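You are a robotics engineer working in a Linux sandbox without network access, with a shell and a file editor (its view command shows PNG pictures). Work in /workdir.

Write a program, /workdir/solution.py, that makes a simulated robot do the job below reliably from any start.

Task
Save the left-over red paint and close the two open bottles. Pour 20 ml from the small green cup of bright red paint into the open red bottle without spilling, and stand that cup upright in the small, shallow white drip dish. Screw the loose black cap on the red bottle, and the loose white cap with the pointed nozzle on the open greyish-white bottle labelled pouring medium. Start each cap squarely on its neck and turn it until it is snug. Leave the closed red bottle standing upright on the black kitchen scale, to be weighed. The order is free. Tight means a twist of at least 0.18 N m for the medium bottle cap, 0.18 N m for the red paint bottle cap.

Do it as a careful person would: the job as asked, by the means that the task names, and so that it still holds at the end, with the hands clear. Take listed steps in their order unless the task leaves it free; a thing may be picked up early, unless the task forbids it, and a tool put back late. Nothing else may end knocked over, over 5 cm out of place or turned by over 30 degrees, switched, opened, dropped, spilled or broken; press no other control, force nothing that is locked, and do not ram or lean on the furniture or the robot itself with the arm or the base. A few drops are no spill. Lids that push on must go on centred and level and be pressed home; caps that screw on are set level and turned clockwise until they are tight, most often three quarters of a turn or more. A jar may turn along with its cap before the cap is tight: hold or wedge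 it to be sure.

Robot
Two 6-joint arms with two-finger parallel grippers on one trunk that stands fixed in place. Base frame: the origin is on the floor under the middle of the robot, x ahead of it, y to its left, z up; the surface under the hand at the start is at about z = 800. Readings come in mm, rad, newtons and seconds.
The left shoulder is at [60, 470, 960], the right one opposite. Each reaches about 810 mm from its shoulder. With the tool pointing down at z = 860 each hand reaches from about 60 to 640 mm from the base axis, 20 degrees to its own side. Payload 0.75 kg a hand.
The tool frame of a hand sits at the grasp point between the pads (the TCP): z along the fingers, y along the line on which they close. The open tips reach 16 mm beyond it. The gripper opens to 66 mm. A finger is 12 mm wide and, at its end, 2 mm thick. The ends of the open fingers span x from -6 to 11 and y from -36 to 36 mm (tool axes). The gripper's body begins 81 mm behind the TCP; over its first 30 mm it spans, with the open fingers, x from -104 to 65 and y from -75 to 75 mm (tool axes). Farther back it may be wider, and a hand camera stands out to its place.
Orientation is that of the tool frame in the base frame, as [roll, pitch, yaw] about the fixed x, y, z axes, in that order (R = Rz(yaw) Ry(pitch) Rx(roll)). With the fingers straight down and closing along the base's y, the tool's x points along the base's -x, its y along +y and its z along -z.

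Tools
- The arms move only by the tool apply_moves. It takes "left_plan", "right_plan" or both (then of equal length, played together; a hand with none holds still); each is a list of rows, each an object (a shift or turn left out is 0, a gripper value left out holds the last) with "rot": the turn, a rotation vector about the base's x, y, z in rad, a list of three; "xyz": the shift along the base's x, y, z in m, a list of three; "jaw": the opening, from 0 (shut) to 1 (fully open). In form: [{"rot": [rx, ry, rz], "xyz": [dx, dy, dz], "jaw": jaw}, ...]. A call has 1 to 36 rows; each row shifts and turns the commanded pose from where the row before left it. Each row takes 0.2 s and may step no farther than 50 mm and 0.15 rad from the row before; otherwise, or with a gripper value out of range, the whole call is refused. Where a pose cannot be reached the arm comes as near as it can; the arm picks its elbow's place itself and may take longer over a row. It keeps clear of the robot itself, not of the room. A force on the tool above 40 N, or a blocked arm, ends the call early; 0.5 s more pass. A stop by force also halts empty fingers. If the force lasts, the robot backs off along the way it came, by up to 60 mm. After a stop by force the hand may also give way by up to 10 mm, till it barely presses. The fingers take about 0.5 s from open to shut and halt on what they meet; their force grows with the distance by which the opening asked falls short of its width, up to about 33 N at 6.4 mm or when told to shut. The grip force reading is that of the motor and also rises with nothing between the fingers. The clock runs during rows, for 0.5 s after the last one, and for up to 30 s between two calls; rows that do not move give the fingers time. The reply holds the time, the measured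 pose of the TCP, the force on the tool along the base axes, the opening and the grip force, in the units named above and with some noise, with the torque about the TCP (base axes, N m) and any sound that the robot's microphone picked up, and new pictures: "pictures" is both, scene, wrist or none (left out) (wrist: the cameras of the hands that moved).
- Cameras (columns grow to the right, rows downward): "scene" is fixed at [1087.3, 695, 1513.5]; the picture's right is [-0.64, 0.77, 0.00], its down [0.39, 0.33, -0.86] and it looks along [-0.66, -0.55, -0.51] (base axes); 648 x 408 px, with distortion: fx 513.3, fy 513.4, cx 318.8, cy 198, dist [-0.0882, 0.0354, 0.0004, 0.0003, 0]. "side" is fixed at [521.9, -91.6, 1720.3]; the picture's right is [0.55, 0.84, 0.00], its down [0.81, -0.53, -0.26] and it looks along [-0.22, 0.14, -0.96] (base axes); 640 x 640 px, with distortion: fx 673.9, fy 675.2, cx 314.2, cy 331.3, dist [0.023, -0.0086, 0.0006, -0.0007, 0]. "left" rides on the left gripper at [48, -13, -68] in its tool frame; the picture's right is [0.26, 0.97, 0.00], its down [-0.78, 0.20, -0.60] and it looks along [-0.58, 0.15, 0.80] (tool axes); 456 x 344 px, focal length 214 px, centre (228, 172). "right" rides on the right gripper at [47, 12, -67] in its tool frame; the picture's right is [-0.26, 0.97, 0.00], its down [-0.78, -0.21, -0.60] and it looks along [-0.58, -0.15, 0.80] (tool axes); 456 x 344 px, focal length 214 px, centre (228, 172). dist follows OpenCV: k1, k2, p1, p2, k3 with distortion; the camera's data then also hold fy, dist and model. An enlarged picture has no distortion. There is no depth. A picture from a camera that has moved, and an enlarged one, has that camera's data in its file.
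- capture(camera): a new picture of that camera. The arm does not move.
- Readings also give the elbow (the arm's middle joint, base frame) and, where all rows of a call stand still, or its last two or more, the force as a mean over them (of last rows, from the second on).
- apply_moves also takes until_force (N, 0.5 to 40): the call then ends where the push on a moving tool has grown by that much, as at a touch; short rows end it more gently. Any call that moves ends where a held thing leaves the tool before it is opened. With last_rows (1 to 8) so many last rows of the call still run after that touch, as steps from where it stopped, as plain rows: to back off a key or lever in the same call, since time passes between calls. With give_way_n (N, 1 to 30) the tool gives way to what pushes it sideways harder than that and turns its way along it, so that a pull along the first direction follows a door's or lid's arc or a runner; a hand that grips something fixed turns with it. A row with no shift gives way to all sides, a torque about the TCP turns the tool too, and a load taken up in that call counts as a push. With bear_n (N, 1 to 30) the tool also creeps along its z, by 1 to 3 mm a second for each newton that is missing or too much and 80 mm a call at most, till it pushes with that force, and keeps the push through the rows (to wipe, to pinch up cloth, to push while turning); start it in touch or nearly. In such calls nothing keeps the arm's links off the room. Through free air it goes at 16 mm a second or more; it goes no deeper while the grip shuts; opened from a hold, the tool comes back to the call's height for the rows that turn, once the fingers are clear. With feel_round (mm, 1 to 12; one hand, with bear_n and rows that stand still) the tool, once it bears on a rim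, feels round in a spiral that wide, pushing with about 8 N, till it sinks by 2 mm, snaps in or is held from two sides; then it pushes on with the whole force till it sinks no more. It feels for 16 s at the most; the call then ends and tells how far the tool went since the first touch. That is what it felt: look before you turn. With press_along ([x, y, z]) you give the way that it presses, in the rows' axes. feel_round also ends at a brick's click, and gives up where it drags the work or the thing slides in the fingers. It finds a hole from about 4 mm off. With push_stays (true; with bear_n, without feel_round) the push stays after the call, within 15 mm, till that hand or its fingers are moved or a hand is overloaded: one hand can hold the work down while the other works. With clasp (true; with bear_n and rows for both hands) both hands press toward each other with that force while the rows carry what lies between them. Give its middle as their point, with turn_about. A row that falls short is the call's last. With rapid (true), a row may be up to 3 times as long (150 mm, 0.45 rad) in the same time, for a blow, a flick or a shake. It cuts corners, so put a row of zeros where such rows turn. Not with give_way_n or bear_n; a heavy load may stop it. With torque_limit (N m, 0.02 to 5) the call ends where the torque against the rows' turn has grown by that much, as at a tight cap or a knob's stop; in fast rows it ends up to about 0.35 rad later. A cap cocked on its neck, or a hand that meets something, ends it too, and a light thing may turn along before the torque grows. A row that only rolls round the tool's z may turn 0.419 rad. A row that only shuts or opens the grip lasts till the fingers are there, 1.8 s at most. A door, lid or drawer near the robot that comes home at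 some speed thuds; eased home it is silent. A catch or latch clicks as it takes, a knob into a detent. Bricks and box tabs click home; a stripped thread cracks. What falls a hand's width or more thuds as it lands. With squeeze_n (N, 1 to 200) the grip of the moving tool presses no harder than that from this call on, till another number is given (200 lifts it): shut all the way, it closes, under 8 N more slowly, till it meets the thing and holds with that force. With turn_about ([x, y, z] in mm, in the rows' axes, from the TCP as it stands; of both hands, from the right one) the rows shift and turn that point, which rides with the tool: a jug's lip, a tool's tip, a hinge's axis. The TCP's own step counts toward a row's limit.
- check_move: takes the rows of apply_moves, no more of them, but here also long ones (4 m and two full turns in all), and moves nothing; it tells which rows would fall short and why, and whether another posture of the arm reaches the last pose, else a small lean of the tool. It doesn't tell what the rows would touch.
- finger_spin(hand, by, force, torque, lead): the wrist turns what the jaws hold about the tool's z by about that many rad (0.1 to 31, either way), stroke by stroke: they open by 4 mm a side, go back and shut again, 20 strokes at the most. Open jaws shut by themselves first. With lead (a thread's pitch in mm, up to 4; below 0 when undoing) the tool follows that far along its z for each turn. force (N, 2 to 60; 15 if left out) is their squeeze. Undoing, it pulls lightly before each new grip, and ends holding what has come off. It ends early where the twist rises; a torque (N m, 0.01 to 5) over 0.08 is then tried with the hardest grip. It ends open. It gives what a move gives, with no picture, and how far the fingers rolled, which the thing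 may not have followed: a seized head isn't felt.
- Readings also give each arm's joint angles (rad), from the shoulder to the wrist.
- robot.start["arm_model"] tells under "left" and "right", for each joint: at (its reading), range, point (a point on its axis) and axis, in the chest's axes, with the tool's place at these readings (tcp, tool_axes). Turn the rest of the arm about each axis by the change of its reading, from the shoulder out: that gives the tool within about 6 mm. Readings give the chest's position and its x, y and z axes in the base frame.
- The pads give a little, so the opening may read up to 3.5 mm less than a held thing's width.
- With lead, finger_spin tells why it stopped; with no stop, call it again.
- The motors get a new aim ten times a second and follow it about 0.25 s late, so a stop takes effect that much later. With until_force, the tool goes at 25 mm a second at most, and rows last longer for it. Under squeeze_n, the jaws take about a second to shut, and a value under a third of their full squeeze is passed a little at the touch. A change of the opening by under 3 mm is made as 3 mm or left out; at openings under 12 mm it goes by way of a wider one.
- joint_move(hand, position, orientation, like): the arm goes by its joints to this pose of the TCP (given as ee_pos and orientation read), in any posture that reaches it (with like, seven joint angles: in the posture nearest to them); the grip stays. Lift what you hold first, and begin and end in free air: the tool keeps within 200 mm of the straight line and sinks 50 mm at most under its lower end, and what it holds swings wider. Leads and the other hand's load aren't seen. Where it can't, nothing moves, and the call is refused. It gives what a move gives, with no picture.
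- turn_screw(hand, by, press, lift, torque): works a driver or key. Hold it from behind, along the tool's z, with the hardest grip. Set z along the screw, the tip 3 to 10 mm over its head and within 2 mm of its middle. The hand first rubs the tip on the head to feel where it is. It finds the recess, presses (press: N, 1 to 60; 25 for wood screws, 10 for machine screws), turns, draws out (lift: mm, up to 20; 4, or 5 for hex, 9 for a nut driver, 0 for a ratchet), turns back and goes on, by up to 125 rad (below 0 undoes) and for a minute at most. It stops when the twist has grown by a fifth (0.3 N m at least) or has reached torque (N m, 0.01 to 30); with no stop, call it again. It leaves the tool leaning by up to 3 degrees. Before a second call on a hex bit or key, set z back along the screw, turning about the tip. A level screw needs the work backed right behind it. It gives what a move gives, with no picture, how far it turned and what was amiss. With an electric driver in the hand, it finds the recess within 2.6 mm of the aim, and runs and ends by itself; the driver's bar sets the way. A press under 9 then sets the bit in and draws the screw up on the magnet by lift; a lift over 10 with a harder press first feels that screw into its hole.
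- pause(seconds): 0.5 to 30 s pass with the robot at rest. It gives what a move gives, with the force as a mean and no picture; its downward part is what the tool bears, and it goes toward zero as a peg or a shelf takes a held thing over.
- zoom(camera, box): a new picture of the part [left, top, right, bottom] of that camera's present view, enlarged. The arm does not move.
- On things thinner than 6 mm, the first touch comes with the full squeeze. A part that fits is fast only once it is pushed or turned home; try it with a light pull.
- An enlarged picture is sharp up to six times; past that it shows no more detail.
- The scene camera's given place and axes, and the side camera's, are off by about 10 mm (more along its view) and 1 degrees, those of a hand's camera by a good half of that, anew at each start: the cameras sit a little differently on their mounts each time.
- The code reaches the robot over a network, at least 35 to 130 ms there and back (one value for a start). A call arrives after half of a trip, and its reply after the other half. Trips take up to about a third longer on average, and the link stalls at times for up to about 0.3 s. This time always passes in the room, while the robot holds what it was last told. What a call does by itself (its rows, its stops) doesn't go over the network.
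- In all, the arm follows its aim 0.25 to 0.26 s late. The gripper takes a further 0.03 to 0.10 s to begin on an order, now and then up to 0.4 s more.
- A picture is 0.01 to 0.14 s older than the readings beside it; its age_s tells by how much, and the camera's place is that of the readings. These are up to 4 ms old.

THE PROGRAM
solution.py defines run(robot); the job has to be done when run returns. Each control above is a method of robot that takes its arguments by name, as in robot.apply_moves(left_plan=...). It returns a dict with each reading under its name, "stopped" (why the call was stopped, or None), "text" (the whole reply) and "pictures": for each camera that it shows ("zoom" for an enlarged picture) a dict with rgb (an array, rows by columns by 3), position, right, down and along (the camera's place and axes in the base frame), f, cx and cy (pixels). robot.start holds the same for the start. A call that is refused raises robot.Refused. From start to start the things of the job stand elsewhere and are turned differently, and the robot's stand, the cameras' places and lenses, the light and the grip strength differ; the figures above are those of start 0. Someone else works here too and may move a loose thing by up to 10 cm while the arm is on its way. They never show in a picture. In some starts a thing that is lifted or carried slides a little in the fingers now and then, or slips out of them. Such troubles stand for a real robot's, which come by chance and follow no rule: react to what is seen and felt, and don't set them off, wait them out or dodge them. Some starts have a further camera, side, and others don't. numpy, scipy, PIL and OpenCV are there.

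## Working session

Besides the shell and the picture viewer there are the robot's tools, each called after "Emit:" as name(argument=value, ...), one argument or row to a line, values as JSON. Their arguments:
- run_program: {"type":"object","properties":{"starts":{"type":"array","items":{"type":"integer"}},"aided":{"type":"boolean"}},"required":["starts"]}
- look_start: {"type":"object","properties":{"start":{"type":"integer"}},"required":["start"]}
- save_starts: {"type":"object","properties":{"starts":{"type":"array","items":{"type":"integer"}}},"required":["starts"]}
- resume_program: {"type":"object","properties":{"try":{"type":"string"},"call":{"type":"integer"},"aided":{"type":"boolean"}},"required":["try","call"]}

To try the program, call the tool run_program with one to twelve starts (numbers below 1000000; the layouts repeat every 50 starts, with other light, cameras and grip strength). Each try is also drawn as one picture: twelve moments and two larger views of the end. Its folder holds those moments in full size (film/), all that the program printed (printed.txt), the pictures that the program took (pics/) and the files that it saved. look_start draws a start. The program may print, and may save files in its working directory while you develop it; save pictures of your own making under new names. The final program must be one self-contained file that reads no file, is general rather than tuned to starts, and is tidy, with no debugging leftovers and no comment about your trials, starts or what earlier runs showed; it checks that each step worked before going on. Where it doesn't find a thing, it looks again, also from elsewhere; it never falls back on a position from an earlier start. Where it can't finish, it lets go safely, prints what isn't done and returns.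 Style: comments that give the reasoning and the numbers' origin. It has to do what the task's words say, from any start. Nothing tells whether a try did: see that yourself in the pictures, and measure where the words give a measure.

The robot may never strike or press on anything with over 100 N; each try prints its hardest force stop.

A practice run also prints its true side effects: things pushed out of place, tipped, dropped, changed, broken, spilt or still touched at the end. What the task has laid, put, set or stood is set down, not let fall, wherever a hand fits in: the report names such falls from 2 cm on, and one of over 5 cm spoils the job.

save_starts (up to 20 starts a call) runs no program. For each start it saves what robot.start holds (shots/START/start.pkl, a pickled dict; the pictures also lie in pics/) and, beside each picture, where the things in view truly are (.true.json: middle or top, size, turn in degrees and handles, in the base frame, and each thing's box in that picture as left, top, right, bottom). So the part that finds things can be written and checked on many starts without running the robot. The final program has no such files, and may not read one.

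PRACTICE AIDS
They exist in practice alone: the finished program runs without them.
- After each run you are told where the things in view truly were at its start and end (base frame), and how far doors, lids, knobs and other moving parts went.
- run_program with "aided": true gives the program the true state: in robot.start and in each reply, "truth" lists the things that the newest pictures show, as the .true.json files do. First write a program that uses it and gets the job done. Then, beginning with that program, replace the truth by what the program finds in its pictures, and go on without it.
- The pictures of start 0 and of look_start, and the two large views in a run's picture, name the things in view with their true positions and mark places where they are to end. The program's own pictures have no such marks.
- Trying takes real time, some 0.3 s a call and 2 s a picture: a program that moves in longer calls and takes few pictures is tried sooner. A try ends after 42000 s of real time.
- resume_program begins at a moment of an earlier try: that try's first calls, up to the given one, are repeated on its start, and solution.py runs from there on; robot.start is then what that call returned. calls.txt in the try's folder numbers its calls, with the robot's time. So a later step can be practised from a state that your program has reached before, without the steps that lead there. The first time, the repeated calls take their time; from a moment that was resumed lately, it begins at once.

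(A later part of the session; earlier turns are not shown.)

```bash
cd /workdir; for d in shots/*; do [ -e $d/pics/*side.png ] 2>/dev/null || ls $d/pics | grep -q side || echo "no side: $d"; done; ls shots | wc -l; for r in 77 78 79 80; do echo "== $r"; grep -h "search\|measure\|TROUBLE\|STOPPED" runs/037_start$r/notes.txt | grep -v "^ *[0-9.]* #[0-9]* put" | head -${N:-34} | cut -c1-185; done
```

```text
70
== 77
  55.4 #24 search:scale True [372. 252. 800.] true-mine [ 8.1 -2.1  0. ] tilt 0 
  55.4 #24 search:red bottle True [332. -71. 800.] true-mine [ 9.8 -0.6 -0.7] tilt 0 
  55.4 #24 search:cup True [331.  47. 800.] true-mine [10.  -2.4  0.2] tilt 0 cpu 6
  55.4 #24 search:black cap True [ 351. -141.  800.] true-mine [9.3 0.6 0. ] tilt 0 
  55.4 #24 search:medium bottle True [ 444. -240.  800.] true-mine [9.5 1.8 0. ] tilt 0 
  55.4 #24 search:white cap True [ 360. -251.  800.] true-mine [ 9.5  1.2 -0.8] tilt 0 
  55.4 #24 search:dish True [468.  36. 800.] true-mine [7.8 0.1 0.5] tilt 0 
  83.8 #30 measure:red bottle,left at [333.1 -71.2 800. ] moved [0.9 0.2 0. ] [0. 0. 0.] deg tilt 0.0 like 0.53 true-mine [ 8.9 -0.8 -0.7] tilt 0 
 110.4 #48 measure_held:red bottle,left at [392.  253.5 837.5] moved [0.1 0.2 1.7] [-0.1 -1.1 -0. ] deg tilt 1.2 like 0.50 true-mine [ 7.5 -2.1 -1.2] tilt 1 
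 121.4 #56 measure_held:red bottle,left at [390.3 252.1 818.9] moved [-0.4 -0.7  0.4] [-0.3  0.1 -0. ] deg tilt 0.1 like 0.53 true-mine [ 7.8 -2.3 -0.6] tilt 0 
 130.5 #61 measure:red bottle at [389.3 253.4 818. ] moved [-1.   1.3  0. ] [0. 0. 0.] deg tilt 0.0 like 0.51 true-mine [ 8.7 -3.4 -0.7] tilt 0 
 149.7 #68 measure:cup,left at [330.7  47.3 800. ] moved [-0.3 -0.1  0. ] [ 0.   0.  -8.8] deg tilt 0.0 like 0.56 true-mine [10.3 -2.3  0.2] tilt 0 
 197.1 #97 measure:red bottle,left,right at [390.2 251.8 818. ] moved [ 0.9 -1.6  0. ] [0. 0. 0.] deg tilt 0.0 like 0.52 true-mine [ 7.8 -1.8 -0.7] tilt 0 
 197.1 #100 measure_held:cup,left,right at [405.7 329.1 954.7] moved [ 2.7 -0.8  2.3] [-0.6  0.3 -1. ] deg tilt 0.5 like 0.53 true-mine [ 8.2 -2.3 -0.5] tilt 0 
 273.9 #165 measure_held:cup,left at [467.1  30.5 823.9] moved [ 1.9 -0.2 -0. ] [ 0.2 -1.8  0.9] deg tilt 1.7 like 0.50 true-mine [7.7 0.4 0.3] tilt 0 
 273.9 #167 measure:dish,left at [467.   36.9 800. ] moved [-1.2  1.1  0. ] [0. 0. 0.] deg tilt 0.0 like 0.35 true-mine [ 9.  -0.9  0.5] tilt 0 
 286.6 #175 measure_held:cup,left at [464.8  33.5 806.5] moved [-0.7 -3.3  6.1] [-3.9  0.8 -7.2] deg tilt 3.9 like 0.51 true-mine [ 7.7  0.8 -0.2] tilt 4 
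 297.4 #180 measure:cup at [462.4  34.3 804. ] moved [-2.4  0.9  0. ] [0.  0.  5.1] deg tilt 0.0 like 0.53 true-mine [9.6 0.7 0.2] tilt 0 
 314.0 #187 measure:red bottle,left at [390.1 251.4 818. ] moved [-0.1 -0.4  0. ] [0. 0. 0.] deg tilt 0.0 like 0.53 true-mine [ 7.9 -1.4 -0.7] tilt 0 
 331.5 #199 measure_held:red bottle,left at [323.8  -9.6 822.6] moved [2.  1.3 1.3] [ 0.5 -2.   0. ] deg tilt 1.6 like 0.50 true-mine [ 8.2 -0.8 -2.2] tilt 1 
 344.3 #207 measure_held:red bottle,left at [328.7 -12.1 802.1] moved [-0.2  0.9  0.1] [0.5 0.3 0. ] deg tilt 0.1 like 0.46 true-mine [ 7.4 -2.  -1.8] tilt 1 
 355.5 #212 measure:red bottle at [325.1 -12.4 800. ] moved [-3.6 -0.3  0. ] [0. 0. 0.] deg tilt 0.0 like 0.47 true-mine [ 9.9 -1.6 -0.7] tilt 0 
 366.0 #218 search:white cap False [ 360. -251.  800.]  
 366.0 #220 measure:red bottle,left at [324.9 -12.5 800. ] moved [-0.1 -0.1  0. ] [0. 0. 0.] deg tilt 0.0 like 0.25 true-mine [10.1 -1.5 -0.7] tilt 0 
 381.8 #231 measure:black cap,right at [ 350.5 -140.2  800. ] moved [-0.1  0.3  0. ] [0. 0. 0.] deg tilt 0.0 like 0.56 true-mine [9.5 0.2 0. ] tilt 0 
 406.1 #242 measure_held:black cap,right at [305.  -31.  977.2] moved [ 1.2 -3.   0. ] [-0.1 -1.1  0. ] deg tilt 1.1 like 0.12 true-mine [-2.9 -2.1  0.9] tilt 0 
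 406.1 #244 measure:red bottle,right at [321.2 -17.8 799.9] moved [-5.4 -1.6 -0.2] [ 1.3 -0.2  0. ] deg tilt 0.7 like 0.30 true-mine [10.5 -1.5  0.4] tilt 1 
 448.2 #262 measure_held:black cap,right at [299.8 -38.1 976.1] moved [ 0.2 -0.8  2.1] [2.3 0.7 0. ] deg tilt 1.8 like 0.29 true-mine [-3.7 -1.7 -0. ] tilt 3 
 466.5 #269 measure_held:black cap,right at [ 264.3 -113.8  819. ] moved [-0.5 -0.1 -0.4] [ 1. -2.  0.] deg tilt 2.0 like 0.37 true-mine [ 9.9 -1.2 -0.9] tilt 4 
 479.5 #278 measure_held:black cap,right at [ 268.  -110.3  801.3] moved [ 0.2 -0.2  0.1] [ 1.7 -0.1  0. ] deg tilt 2.0 like 0.43 true-mine [10.  -0.4 -0.2] tilt 3 
 502.1 #291 search:black cap True [207. -43. 800.]  
 536.2 #297 search:black cap True [ 268. -111.  800.] true-mine [10.   0.9  0. ] tilt 0 
 550.0 #305 measure:black cap,right at [ 268.2 -110.4  800. ] moved [0.1 0.6 0. ] [0. 0. 0.] deg tilt 0.0 like 0.45 true-mine [9.8 0.4 0. ] tilt 0 
 568.6 #320 measure_held:black cap,right at [ 307.4 -146.4  822.3] moved [-1.1  3.2  1.6] [-3.2  1.1 -0.1] deg tilt 3.2 like 0.31 true-mine [10.5 -0.1 -1.3] tilt 0 
== 78
  57.0 #24 search:scale True [385. 296. 800.] true-mine [-4.8  4.4  0. ] tilt 0 
  57.0 #24 search:red bottle True [419.  -4. 800.] true-mine [-3.9  5.2 -0.7] tilt 0 
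  57.0 #24 search:cup True [391.  90. 800.] true-mine [-5.4  3.7  0.2] tilt 0 cpu 25
  57.0 #24 search:black cap True [363. -95. 800.] true-mine [-3.3  5.1  0. ] tilt 0 
  57.0 #24 search:medium bottle True [ 457. -189.  800.] true-mine [-4.5  6.5  0. ] tilt 0 
  57.0 #24 search:white cap True [ 373. -206.  800.] true-mine [-3.4  6.1 -0.8] tilt 0 
  57.0 #24 search:dish True [573. 163. 800.] true-mine [-3.6  5.3  0.5] tilt 0 
  93.4 #30 measure:red bottle,left at [419.1  -3.4 800. ] moved [0.2 0.7 0. ] [0. 0. 0.] deg tilt 0.0 like 0.50 true-mine [-4.1  4.4 -0.7] tilt 0 
 122.0 #46 search:dish False [573. 163. 800.]  
 122.0 #48 measure_held:red bottle,left at [401.3 295.8 838. ] moved [-0.3 -1.5 -0.2] [-0.7  0.4 -0. ] deg tilt 0.7 like 0.53 true-mine [-5.4  3.4 -0.7] tilt 1 
 137.9 #59 measure_held:red bottle,left at [403.1 294.9 818.9] moved [-1.   1.3  0.4] [ 0.6  0.8 -0. ] deg tilt 0.5 like 0.49 true-mine [-5.8  3.2 -1.6] tilt 0 
 148.0 #64 measure:red bottle at [404.  294.7 818. ] moved [ 0.9 -0.2  0. ] [0. 0. 0.] deg tilt 0.0 like 0.52 true-mine [-5.   3.3 -0.7] tilt 0 
 161.6 #69 search:medium bottle True [ 451. -165.  800.] true-mine [  1.1 -18.4   0. ] tilt 0 
 171.8 #76 measure:cup,left at [391.2  90.2 800. ] moved [-0.2 -0.1  0. ] [ 0.  0. -4.] deg tilt 0.0 like 0.59 true-mine [-5.2  3.8  0.2] tilt 0 
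 203.3 #97 measure:red bottle,left,right at [404.  294.7 818. ] moved [0. 0. 0.] [0. 0. 0.] deg tilt 0.0 like 0.45 true-mine [-5.   3.3 -0.7] tilt 0 
 203.3 #100 measure_held:cup,left,right at [344.6 247.8 952.9] moved [0.1 0.1 0.5] [ 0.1  0.1 -1.2] deg tilt 0.1 like 0.52 true-mine [-6.6  3.2 -0.7] tilt 0 
 281.4 #162 measure_held:cup,left at [571.6 160.9 821.1] moved [ 0.4 -0.8 -0.3] [ 0.9 -0.7  0.9] deg tilt 1.3 like 0.31 true-mine [-6.3  6.6  0.1] tilt 0 
 281.4 #164 measure:dish,left at [573.2 163.3 800. ] moved [0.6 0.6 0. ] [0. 0. 0.] deg tilt 0.0 like 0.45 true-mine [-4.2  4.7  0.5] tilt 0 
 290.9 #170 measure_held:cup,left at [571.5 164.9 804.1] moved [-2.1  1.5  0.5] [-0.4  0.6  0.7] deg tilt 0.6 like 0.45 true-mine [-3.7  4.9  0.1] tilt 1 
 302.3 #175 measure:cup at [573.1 165.4 804. ] moved [1.6 0.5 0. ] [0.  0.  0.3] deg tilt 0.0 like 0.52 true-mine [-6.1  3.6  0.2] tilt 0 
 318.9 #182 measure:red bottle,left at [404.  294.4 818. ] moved [ 0.  -0.3  0. ] [0. 0. 0.] deg tilt 0.0 like 0.57 true-mine [-5.   3.6 -0.7] tilt 0 
 336.2 #191 search:medium bottle False [ 451. -165.  800.]  
 336.2 #191 search:white cap False [ 373. -206.  800.]  
 336.2 #193 measure_held:red bottle,left at [320.4  13.1 820.2] moved [-0.7  0.1  0.5] [-0.4  0.3  0. ] deg tilt 0.4 like 0.39 true-mine [-3.8  4.6  0.1] tilt 0 
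 347.3 #199 measure_held:red bottle,left at [320.8  13.4 800.3] moved [ 0.4 -0.2 -0.5] [-0.1 -0.   0. ] deg tilt 0.2 like 0.42 true-mine [-3.9  5.3 -0. ] tilt 1 
 359.2 #204 measure:red bottle TROUBLE the red bottle is not seen standing where it should
 359.2 #208 search:red bottle False [321.  13. 800.]  
 415.6 #228 search:medium bottle True [ 456. -189.  800.] true-mine [-4.3  6.4  0. ] tilt 0 
 434.8 #233 search:medium bottle False [ 456. -189.  800.]  
 434.8 #233 search:white cap False [ 373. -206.  800.]  
 434.8 #235 measure:red bottle,left at [321.1  13.2 800. ] moved [ 0.3 -0.2  0. ] [0. 0. 0.] deg tilt 0.0 like 0.42 true-mine [-4.1  5.8 -0.7] tilt 0 
 457.3 #248 search:medium bottle True [ 449. -165.  800.] true-mine [  3.2 -17.8   0. ] tilt 0 
 468.4 #255 measure:black cap,right at [363.4 -95.7 800. ] moved [ 0.1 -0.6  0. ] [0. 0. 0.] deg tilt 0.0 like 0.52 true-mine [-3.4  5.7  0. ] tilt 0 
 510.3 #274 measure_held:black cap,right at [304.1  -1.2 974. ] moved [-0.6  0.8  1.5] [-0.2 -0.3 -0. ] deg tilt 1.3 like 0.39 true-mine [-4.9  4.2 -1.9] tilt 1 
== 79
  57.9 #24 search:scale True [375. 347. 800.] true-mine [5.3 2.9 0. ] tilt 0 
  57.9 #24 search:red bottle True [303.  81. 800.] true-mine [ 3.4  3.4 -0.7] tilt 0 
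  57.9 #24 search:cup True [415. 144. 800.] true-mine [3.7 3.4 0.2] tilt 0 cpu 19
  57.9 #24 search:black cap True [358. -43. 800.] true-mine [1.7 2.7 0. ] tilt 0 
  57.9 #24 search:medium bottle True [438. -73. 800.] true-mine [1.8 2.5 0. ] tilt 0 
  57.9 #24 search:white cap True [ 369. -152.  800.] true-mine [ 1.3  2.2 -0.8] tilt 0 
  57.9 #24 search:dish True [600. 152. 800.] true-mine [4.3 0.9 0.5] tilt 0 
  93.7 #30 measure:red bottle,left at [302.6  80.6 800. ] moved [0. 0. 0.] [0. 0. 0.] deg tilt 0.0 like 0.55 true-mine [ 3.4  3.4 -0.7] tilt 0 
 123.2 #52 measure_held:red bottle,left at [392.8 345.9 837.2] moved [-1.2 -0.9 -1.9] [ 0.1  0.3 -0. ] deg tilt 0.3 like 0.50 true-mine [ 5.3  1.7 -0.9] tilt 0 
 134.1 #60 measure_held:red bottle,left at [394.8 347.  818.2] moved [ 0.2  0.2 -0.4] [0.2 0.  0. ] deg tilt 0.1 like 0.47 true-mine [5.3 2.1 0.1] tilt 0 
 142.8 #65 measure:red bottle at [394.6 346.2 818. ] moved [-0.1 -0.8  0. ] [0. 0. 0.] deg tilt 0.0 like 0.39 true-mine [ 5.4  2.8 -0.7] tilt 0 
 164.1 #71 measure:cup,left at [415.6 142.4 800. ] moved [ 0.3 -1.2  0. ] [0.  0.  2.8] deg tilt 0.0 like 0.50 true-mine [3.4 4.6 0.2] tilt 0 
 199.3 #89 search:red bottle False [395. 346. 818.]  
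 199.3 #89 refresh:left,red bottle TROUBLE the red bottle is no longer where it was
 213.1 #96 measure_held:cup,left at [387.7 165.8 822.4] moved [-0.1  0.5 -0.5] [ 0.4 -0.2  0.9] deg tilt 0.4 like 0.46 true-mine [ 1.4  4.3 -0.2] tilt 0 
 220.3 #101 measure_held:cup,left at [391.3 167.6 800.2] moved [0.2 0.2 0.6] [-0.8 -0.1 -4.5] deg tilt 1.3 like 0.47 true-mine [0.9 3.9 0. ] tilt 0 
 249.9 #118 measure:cup,left at [389.1 168.3 800. ] moved [-2.2  0.8  0. ] [ 0.  0. -1.] deg tilt 0.0 like 0.47 true-mine [2.9 3.7 0.2] tilt 0 
 280.6 #132 search:dish False [600. 152. 800.]  
 288.8 #140 measure:red bottle,left,right at [394.9 347.1 818. ] moved [0.2 0.9 0. ] [0. 0. 0.] deg tilt 0.0 like 0.46 true-mine [ 5.1  1.9 -0.7] tilt 0 
 288.8 #143 measure_held:cup,left,right at [380.3 422.1 949. ] moved [ 0.3 -0.6  0. ] [ 0.9 -1.   1.8] deg tilt 1.3 like 0.49 true-mine [ 6.1  3.3 -0.8] tilt 0 
 370.8 #214 measure_held:cup,left at [600.6 147.9 826.8] moved [ 1.  -0.1  0.7] [ -0.5  -1.3 -10.4] deg tilt 1.2 like 0.41 true-mine [0.9 3.7 0.4] tilt 2 
 370.8 #216 measure:dish,left at [600.1 151.9 800. ] moved [ 0.3 -0.2  0. ] [0. 0. 0.] deg tilt 0.0 like 0.45 true-mine [3.9 1.1 0.5] tilt 0 
 389.4 #228 measure_held:cup,left at [599.4 149.4 803.7] moved [-0.2 -2.   0.3] [ 1.6  1.2 -0.6] deg tilt 1.8 like 0.22 true-mine [0.  6.3 4.5] tilt 11 
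 399.8 #233 measure:cup at [592.9 151.7 808.6] moved [-6.5  2.4  4.6] [-0.5 10.4  4.2] deg tilt 10.4 like 0.55 true-mine [2.3 2.8 0.1] tilt 11 
 409.8 #244 measure:cup,left at [593.  151.3 805.4] moved [ 0.1 -0.4 -3.2] [ 1.2  2.5 -5.9] deg tilt 12.9 like 0.47 true-mine [1.  4.4 3.5] tilt 11 
 431.4 #257 search:dish True [601. 150. 800.] true-mine [-3.5  3.3  0.5] tilt 0 
 431.4 #259 measure_held:cup,left at [600.1 152.5 827.5] moved [-1.7  1.   1.7] [-1.2 -1.4 -0.5] deg tilt 2.1 like 0.39 true-mine [ 1.6  2.8 -0.3] tilt 3 
 431.4 #261 measure:dish,left at [604.1 150.  800. ] moved [2.6 0.2 0. ] [0. 0. 0.] deg tilt 0.0 like 0.21 true-mine [-6.1  3.   0.5] tilt 0 
 450.5 #274 measure_held:cup,left at [599.6 152.3 806.4] moved [-4.2  1.4  8.8] [11.4  8.  -2.1] deg tilt 13.9 like 0.20 true-mine [1.9 6.1 6.6] tilt 0 
 460.3 #279 search:medium bottle False [438. -73. 800.]  
 460.3 #279 search:white cap False [ 369. -152.  800.]  
 460.3 #281 measure_held:cup,left at [469.3 144.2 822.4] moved [ 0.2 -3.7  3. ] [-8.1 10.5 -6.6] deg tilt 13.3 like 0.32 true-mine [4.6 3.4 2.5] tilt 14 
 468.9 #287 search:white cap False [ 369. -152.  800.]  
 468.9 #289 measure_held:cup,left at [468.6 152.  817.2] moved [ 2.   1.4 -0.3] [ 1.5 -0.4  2.7] deg tilt 2.1 like 0.31 true-mine [3.3 2.9 3. ] tilt 2 
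== 80
  57.7 #24 search:scale True [383. 243. 800.] true-mine [-3.   7.2  0. ] tilt 0 
  57.7 #24 search:red bottle True [294. -72. 800.] true-mine [ 1.   4.7 -0.7] tilt 0 
  57.7 #24 search:cup True [401.  30. 800.] true-mine [-1.3  6.1  0.2] tilt 0 cpu 30
  57.7 #24 search:black cap True [ 358. -145.  800.] true-mine [2.1 5.2 0. ] tilt 0 
  57.7 #24 search:medium bottle True [ 470. -104.  800.] true-mine [1.4 6.9 0. ] tilt 0 
  57.7 #24 search:white cap True [ 367. -255.  800.] true-mine [ 3.2  4.8 -0.8] tilt 0 
  57.7 #24 search:dish True [489.  89. 800.] true-mine [-0.7  7.9  0.5] tilt 0 
  95.9 #31 measure:red bottle,left at [294.3 -71.4 800. ] moved [0.3 0.3 0. ] [0. 0. 0.] deg tilt 0.0 like 0.48 true-mine [ 0.7  4.4 -0.7] tilt 0 
 123.6 #50 measure_held:red bottle,left at [402.8 243.1 836.3] moved [ 1.6  0.6 -2.2] [0.1 0.1 0. ] deg tilt 0.1 like 0.47 true-mine [-2.9  6.   0. ] tilt 0 
 132.6 #56 measure_held:red bottle,left at [401.4 242.5 817.6] moved [-0.7  0.7 -0.2] [0.5 0.3 0. ] deg tilt 0.2 like 0.47 true-mine [-3.2  5.8  0.7] tilt 0 
 142.2 #61 measure:red bottle at [401.8 242.2 818. ] moved [ 0.4 -0.3  0. ] [0. 0. 0.] deg tilt 0.0 like 0.52 true-mine [-3.8  5.8 -0.7] tilt 0 
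 156.1 #66 search:medium bottle False [ 470. -104.  800.]  
 156.1 #68 measure:cup,left at [401.2  29.8 800. ] moved [-0.2 -0.1  0. ] [0.  0.  7.2] deg tilt 0.0 like 0.58 true-mine [-1.2  6.2  0.2] tilt 0 
 182.7 #85 measure:red bottle,left,right at [401.9 242.3 818. ] moved [0.1 0.1 0. ] [0. 0. 0.] deg tilt 0.0 like 0.38 true-mine [-3.9  5.7 -0.7] tilt 0 
 182.7 #88 measure_held:cup,left,right at [342.7 194.8 951.4] moved [0.1 0.8 1.3] [-0.7  0.7 -1.6] deg tilt 0.9 like 0.58 true-mine [-3.   5.9 -0.2] tilt 1 
 264.9 #160 search:medium bottle False [ 470. -104.  800.]  
 264.9 #162 measure_held:cup,left at [489.3  88.6 823.6] moved [0.8 0.4 1.1] [-1.3  0.4  1.6] deg tilt 2.1 like 0.41 true-mine [-1.8  6.6 -0.4] tilt 1 
 264.9 #164 measure:dish,left at [488.4  89.8 800. ] moved [-0.3  0.7  0. ] [0. 0. 0.] deg tilt 0.0 like 0.51 true-mine [-0.4  7.2  0.5] tilt 0 
 282.1 #176 measure_held:cup,left at [487.4  89.4 805. ] moved [-1.4 -0.   0.8] [-0.   1.3  0.2] deg tilt 1.5 like 0.55 true-mine [-1.1  6.6 -0.8] tilt 0 
 293.0 #181 measure:cup at [488.8  89.8 804. ] moved [1.4 0.4 0. ] [ 0.   0.  -5.8] deg tilt 0.0 like 0.55 true-mine [-1.8  7.2  0.2] tilt 0 
 310.1 #187 measure:red bottle,left at [401.6 242.1 818. ] moved [-0.2 -0.2  0. ] [0. 0. 0.] deg tilt 0.0 like 0.57 true-mine [-3.6  5.9 -0.7] tilt 0 
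 334.0 #202 search:medium bottle False [ 470. -104.  800.]  
 334.0 #204 measure_held:red bottle,left at [318.8 -13.3 817.9] moved [ 0.2  0.9 -2. ] [0.4 0.2 0. ] deg tilt 0.6 like 0.32 true-mine [0.1 5.1 0.4] tilt 0 
 346.5 #212 measure_held:red bottle,left at [318.4 -14.5 799.2] moved [-0.2  1.1  0.4] [0.5 0.4 0. ] deg tilt 0.6 like 0.36 true-mine [-0.7  4.1  1.1] tilt 0 
 357.9 #217 measure:red bottle at [318.4 -15.3 800. ] moved [-0.  -0.9  0. ] [0. 0. 0.] deg tilt 0.0 like 0.39 true-mine [-0.4  4.3 -0.7] tilt 0 
 367.3 #222 search:red bottle True [321. -12. 800.] true-mine [-2.5  1.4 -0.7] tilt 0 
 367.3 #222 search:medium bottle True [ 471. -100.  800.] true-mine [0.4 3.  0. ] tilt 0 
 367.3 #224 measure:red bottle,left at [320.1 -12.5 800. ] moved [-0.4 -0.1  0. ] [0. 0. 0.] deg tilt 0.0 like 0.26 true-mine [-2.1  1.5 -0.7] tilt 0 
 393.0 #242 measure:black cap,right at [ 358.1 -145.3  800. ] moved [ 0.2 -0.2  0. ] [0. 0. 0.] deg tilt 0.0 like 0.58 true-mine [1.9 5.3 0. ] tilt 0 
 418.3 #254 measure_held:black cap,right at [298.7 -27.5 974.7] moved [-1.6 -1.3 -1.9] [ 1.4 -2.2  0. ] deg tilt 2.2 like 0.38 true-mine [0.5 4.7 0.4] tilt 1 
 418.3 #256 measure:red bottle,right at [321.6 -14.1 800.1] moved [-0.1  1.   0.1] [ 1.4 -0.1  0. ] deg tilt 0.8 like 0.54 true-mine [-0.1  4.1 -0.8] tilt 0 
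 489.3 #282 measure:red bottle at [321.6 -15.9 800. ] moved [-1.5 -2.5  0. ] [0. 0. 0.] deg tilt 0.0 like 0.39 true-mine [ 0.4  4.9 -2. ] tilt 0 
 502.2 #292 measure:red bottle,left at [321.7 -15.8 800. ] moved [0.1 0.1 0. ] [0. 0. 0.] deg tilt 0.0 like 0.47 true-mine [ 0.3  4.8 -2. ] tilt 0 
 527.1 #308 measure_held:red bottle,left at [412.1 234.  814. ] moved [ 10.7  -8.2 -26. ] [-7.  -6.1 -0.1] deg tilt 9.4 like 0.12 true-mine [ 9.1 -8.3  6.1] tilt 29 
```

```bash
cd /workdir; ls; ls dev dev/src; wc -l dev/src/*.py solution.py; ls runs | tail -20
```

```text
__pycache__
dev
pics
runs
shots
solution.py
start0
dev:
an1.py
an2.py
base0.py
build.sh
dbg.py
digits.txt
disp.pkl
e1.py
e10.py
e11.py
e12.py
e13.py
e14.py
e2.py
e3.py
e4.py
e5.py
e6.py
e7.py
e8.py
e9.py
ed.py
fing.py
lag.py
layouts.py
lib.py
lib_v1.py
loc0.py
loc1.py
lv.py
m1.png
m2.png
m_a.txt
m_b.txt
m_scene.png
m_side.png
mock.py
mock_extra.py
mockall.sh
mont.py
mv.py
mv2.py
noside.py
nt.sh
off.py
pourshow.py
show.py
src
src_029
survey.py
t.py
t10.py
t2.py
t20.py
t21.py
t3.py
t4.py
t5.py
t6.py
t7.py
t8.py
t9.py
tfind.py
x.py
x0.py

dev/src:
00_head.py
10_geom.py
20_table.py
30_arm.py
40_link.py
50_shape.py
55_things.py
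60_find.py
65_scale.py
70_plan.py
80_job.py
    20 dev/src/00_head.py
   123 dev/src/10_geom.py
   131 dev/src/20_table.py
   384 dev/src/30_arm.py
   135 dev/src/40_link.py
   123 dev/src/50_shape.py
    89 dev/src/55_things.py
   244 dev/src/60_find.py
    43 dev/src/65_scale.py
   361 dev/src/70_plan.py
   443 dev/src/80_job.py
  2222 solution.py
  4318 total
033_start66
033_start67
033_start68
033_start69
033_start70
033_start71
033_start72
033_start73
034_start70
035_start70
036_start66
036_start70
036_start72
036_start74
036_start75
036_start76
037_start77
037_start78
037_start79
037_start80
```

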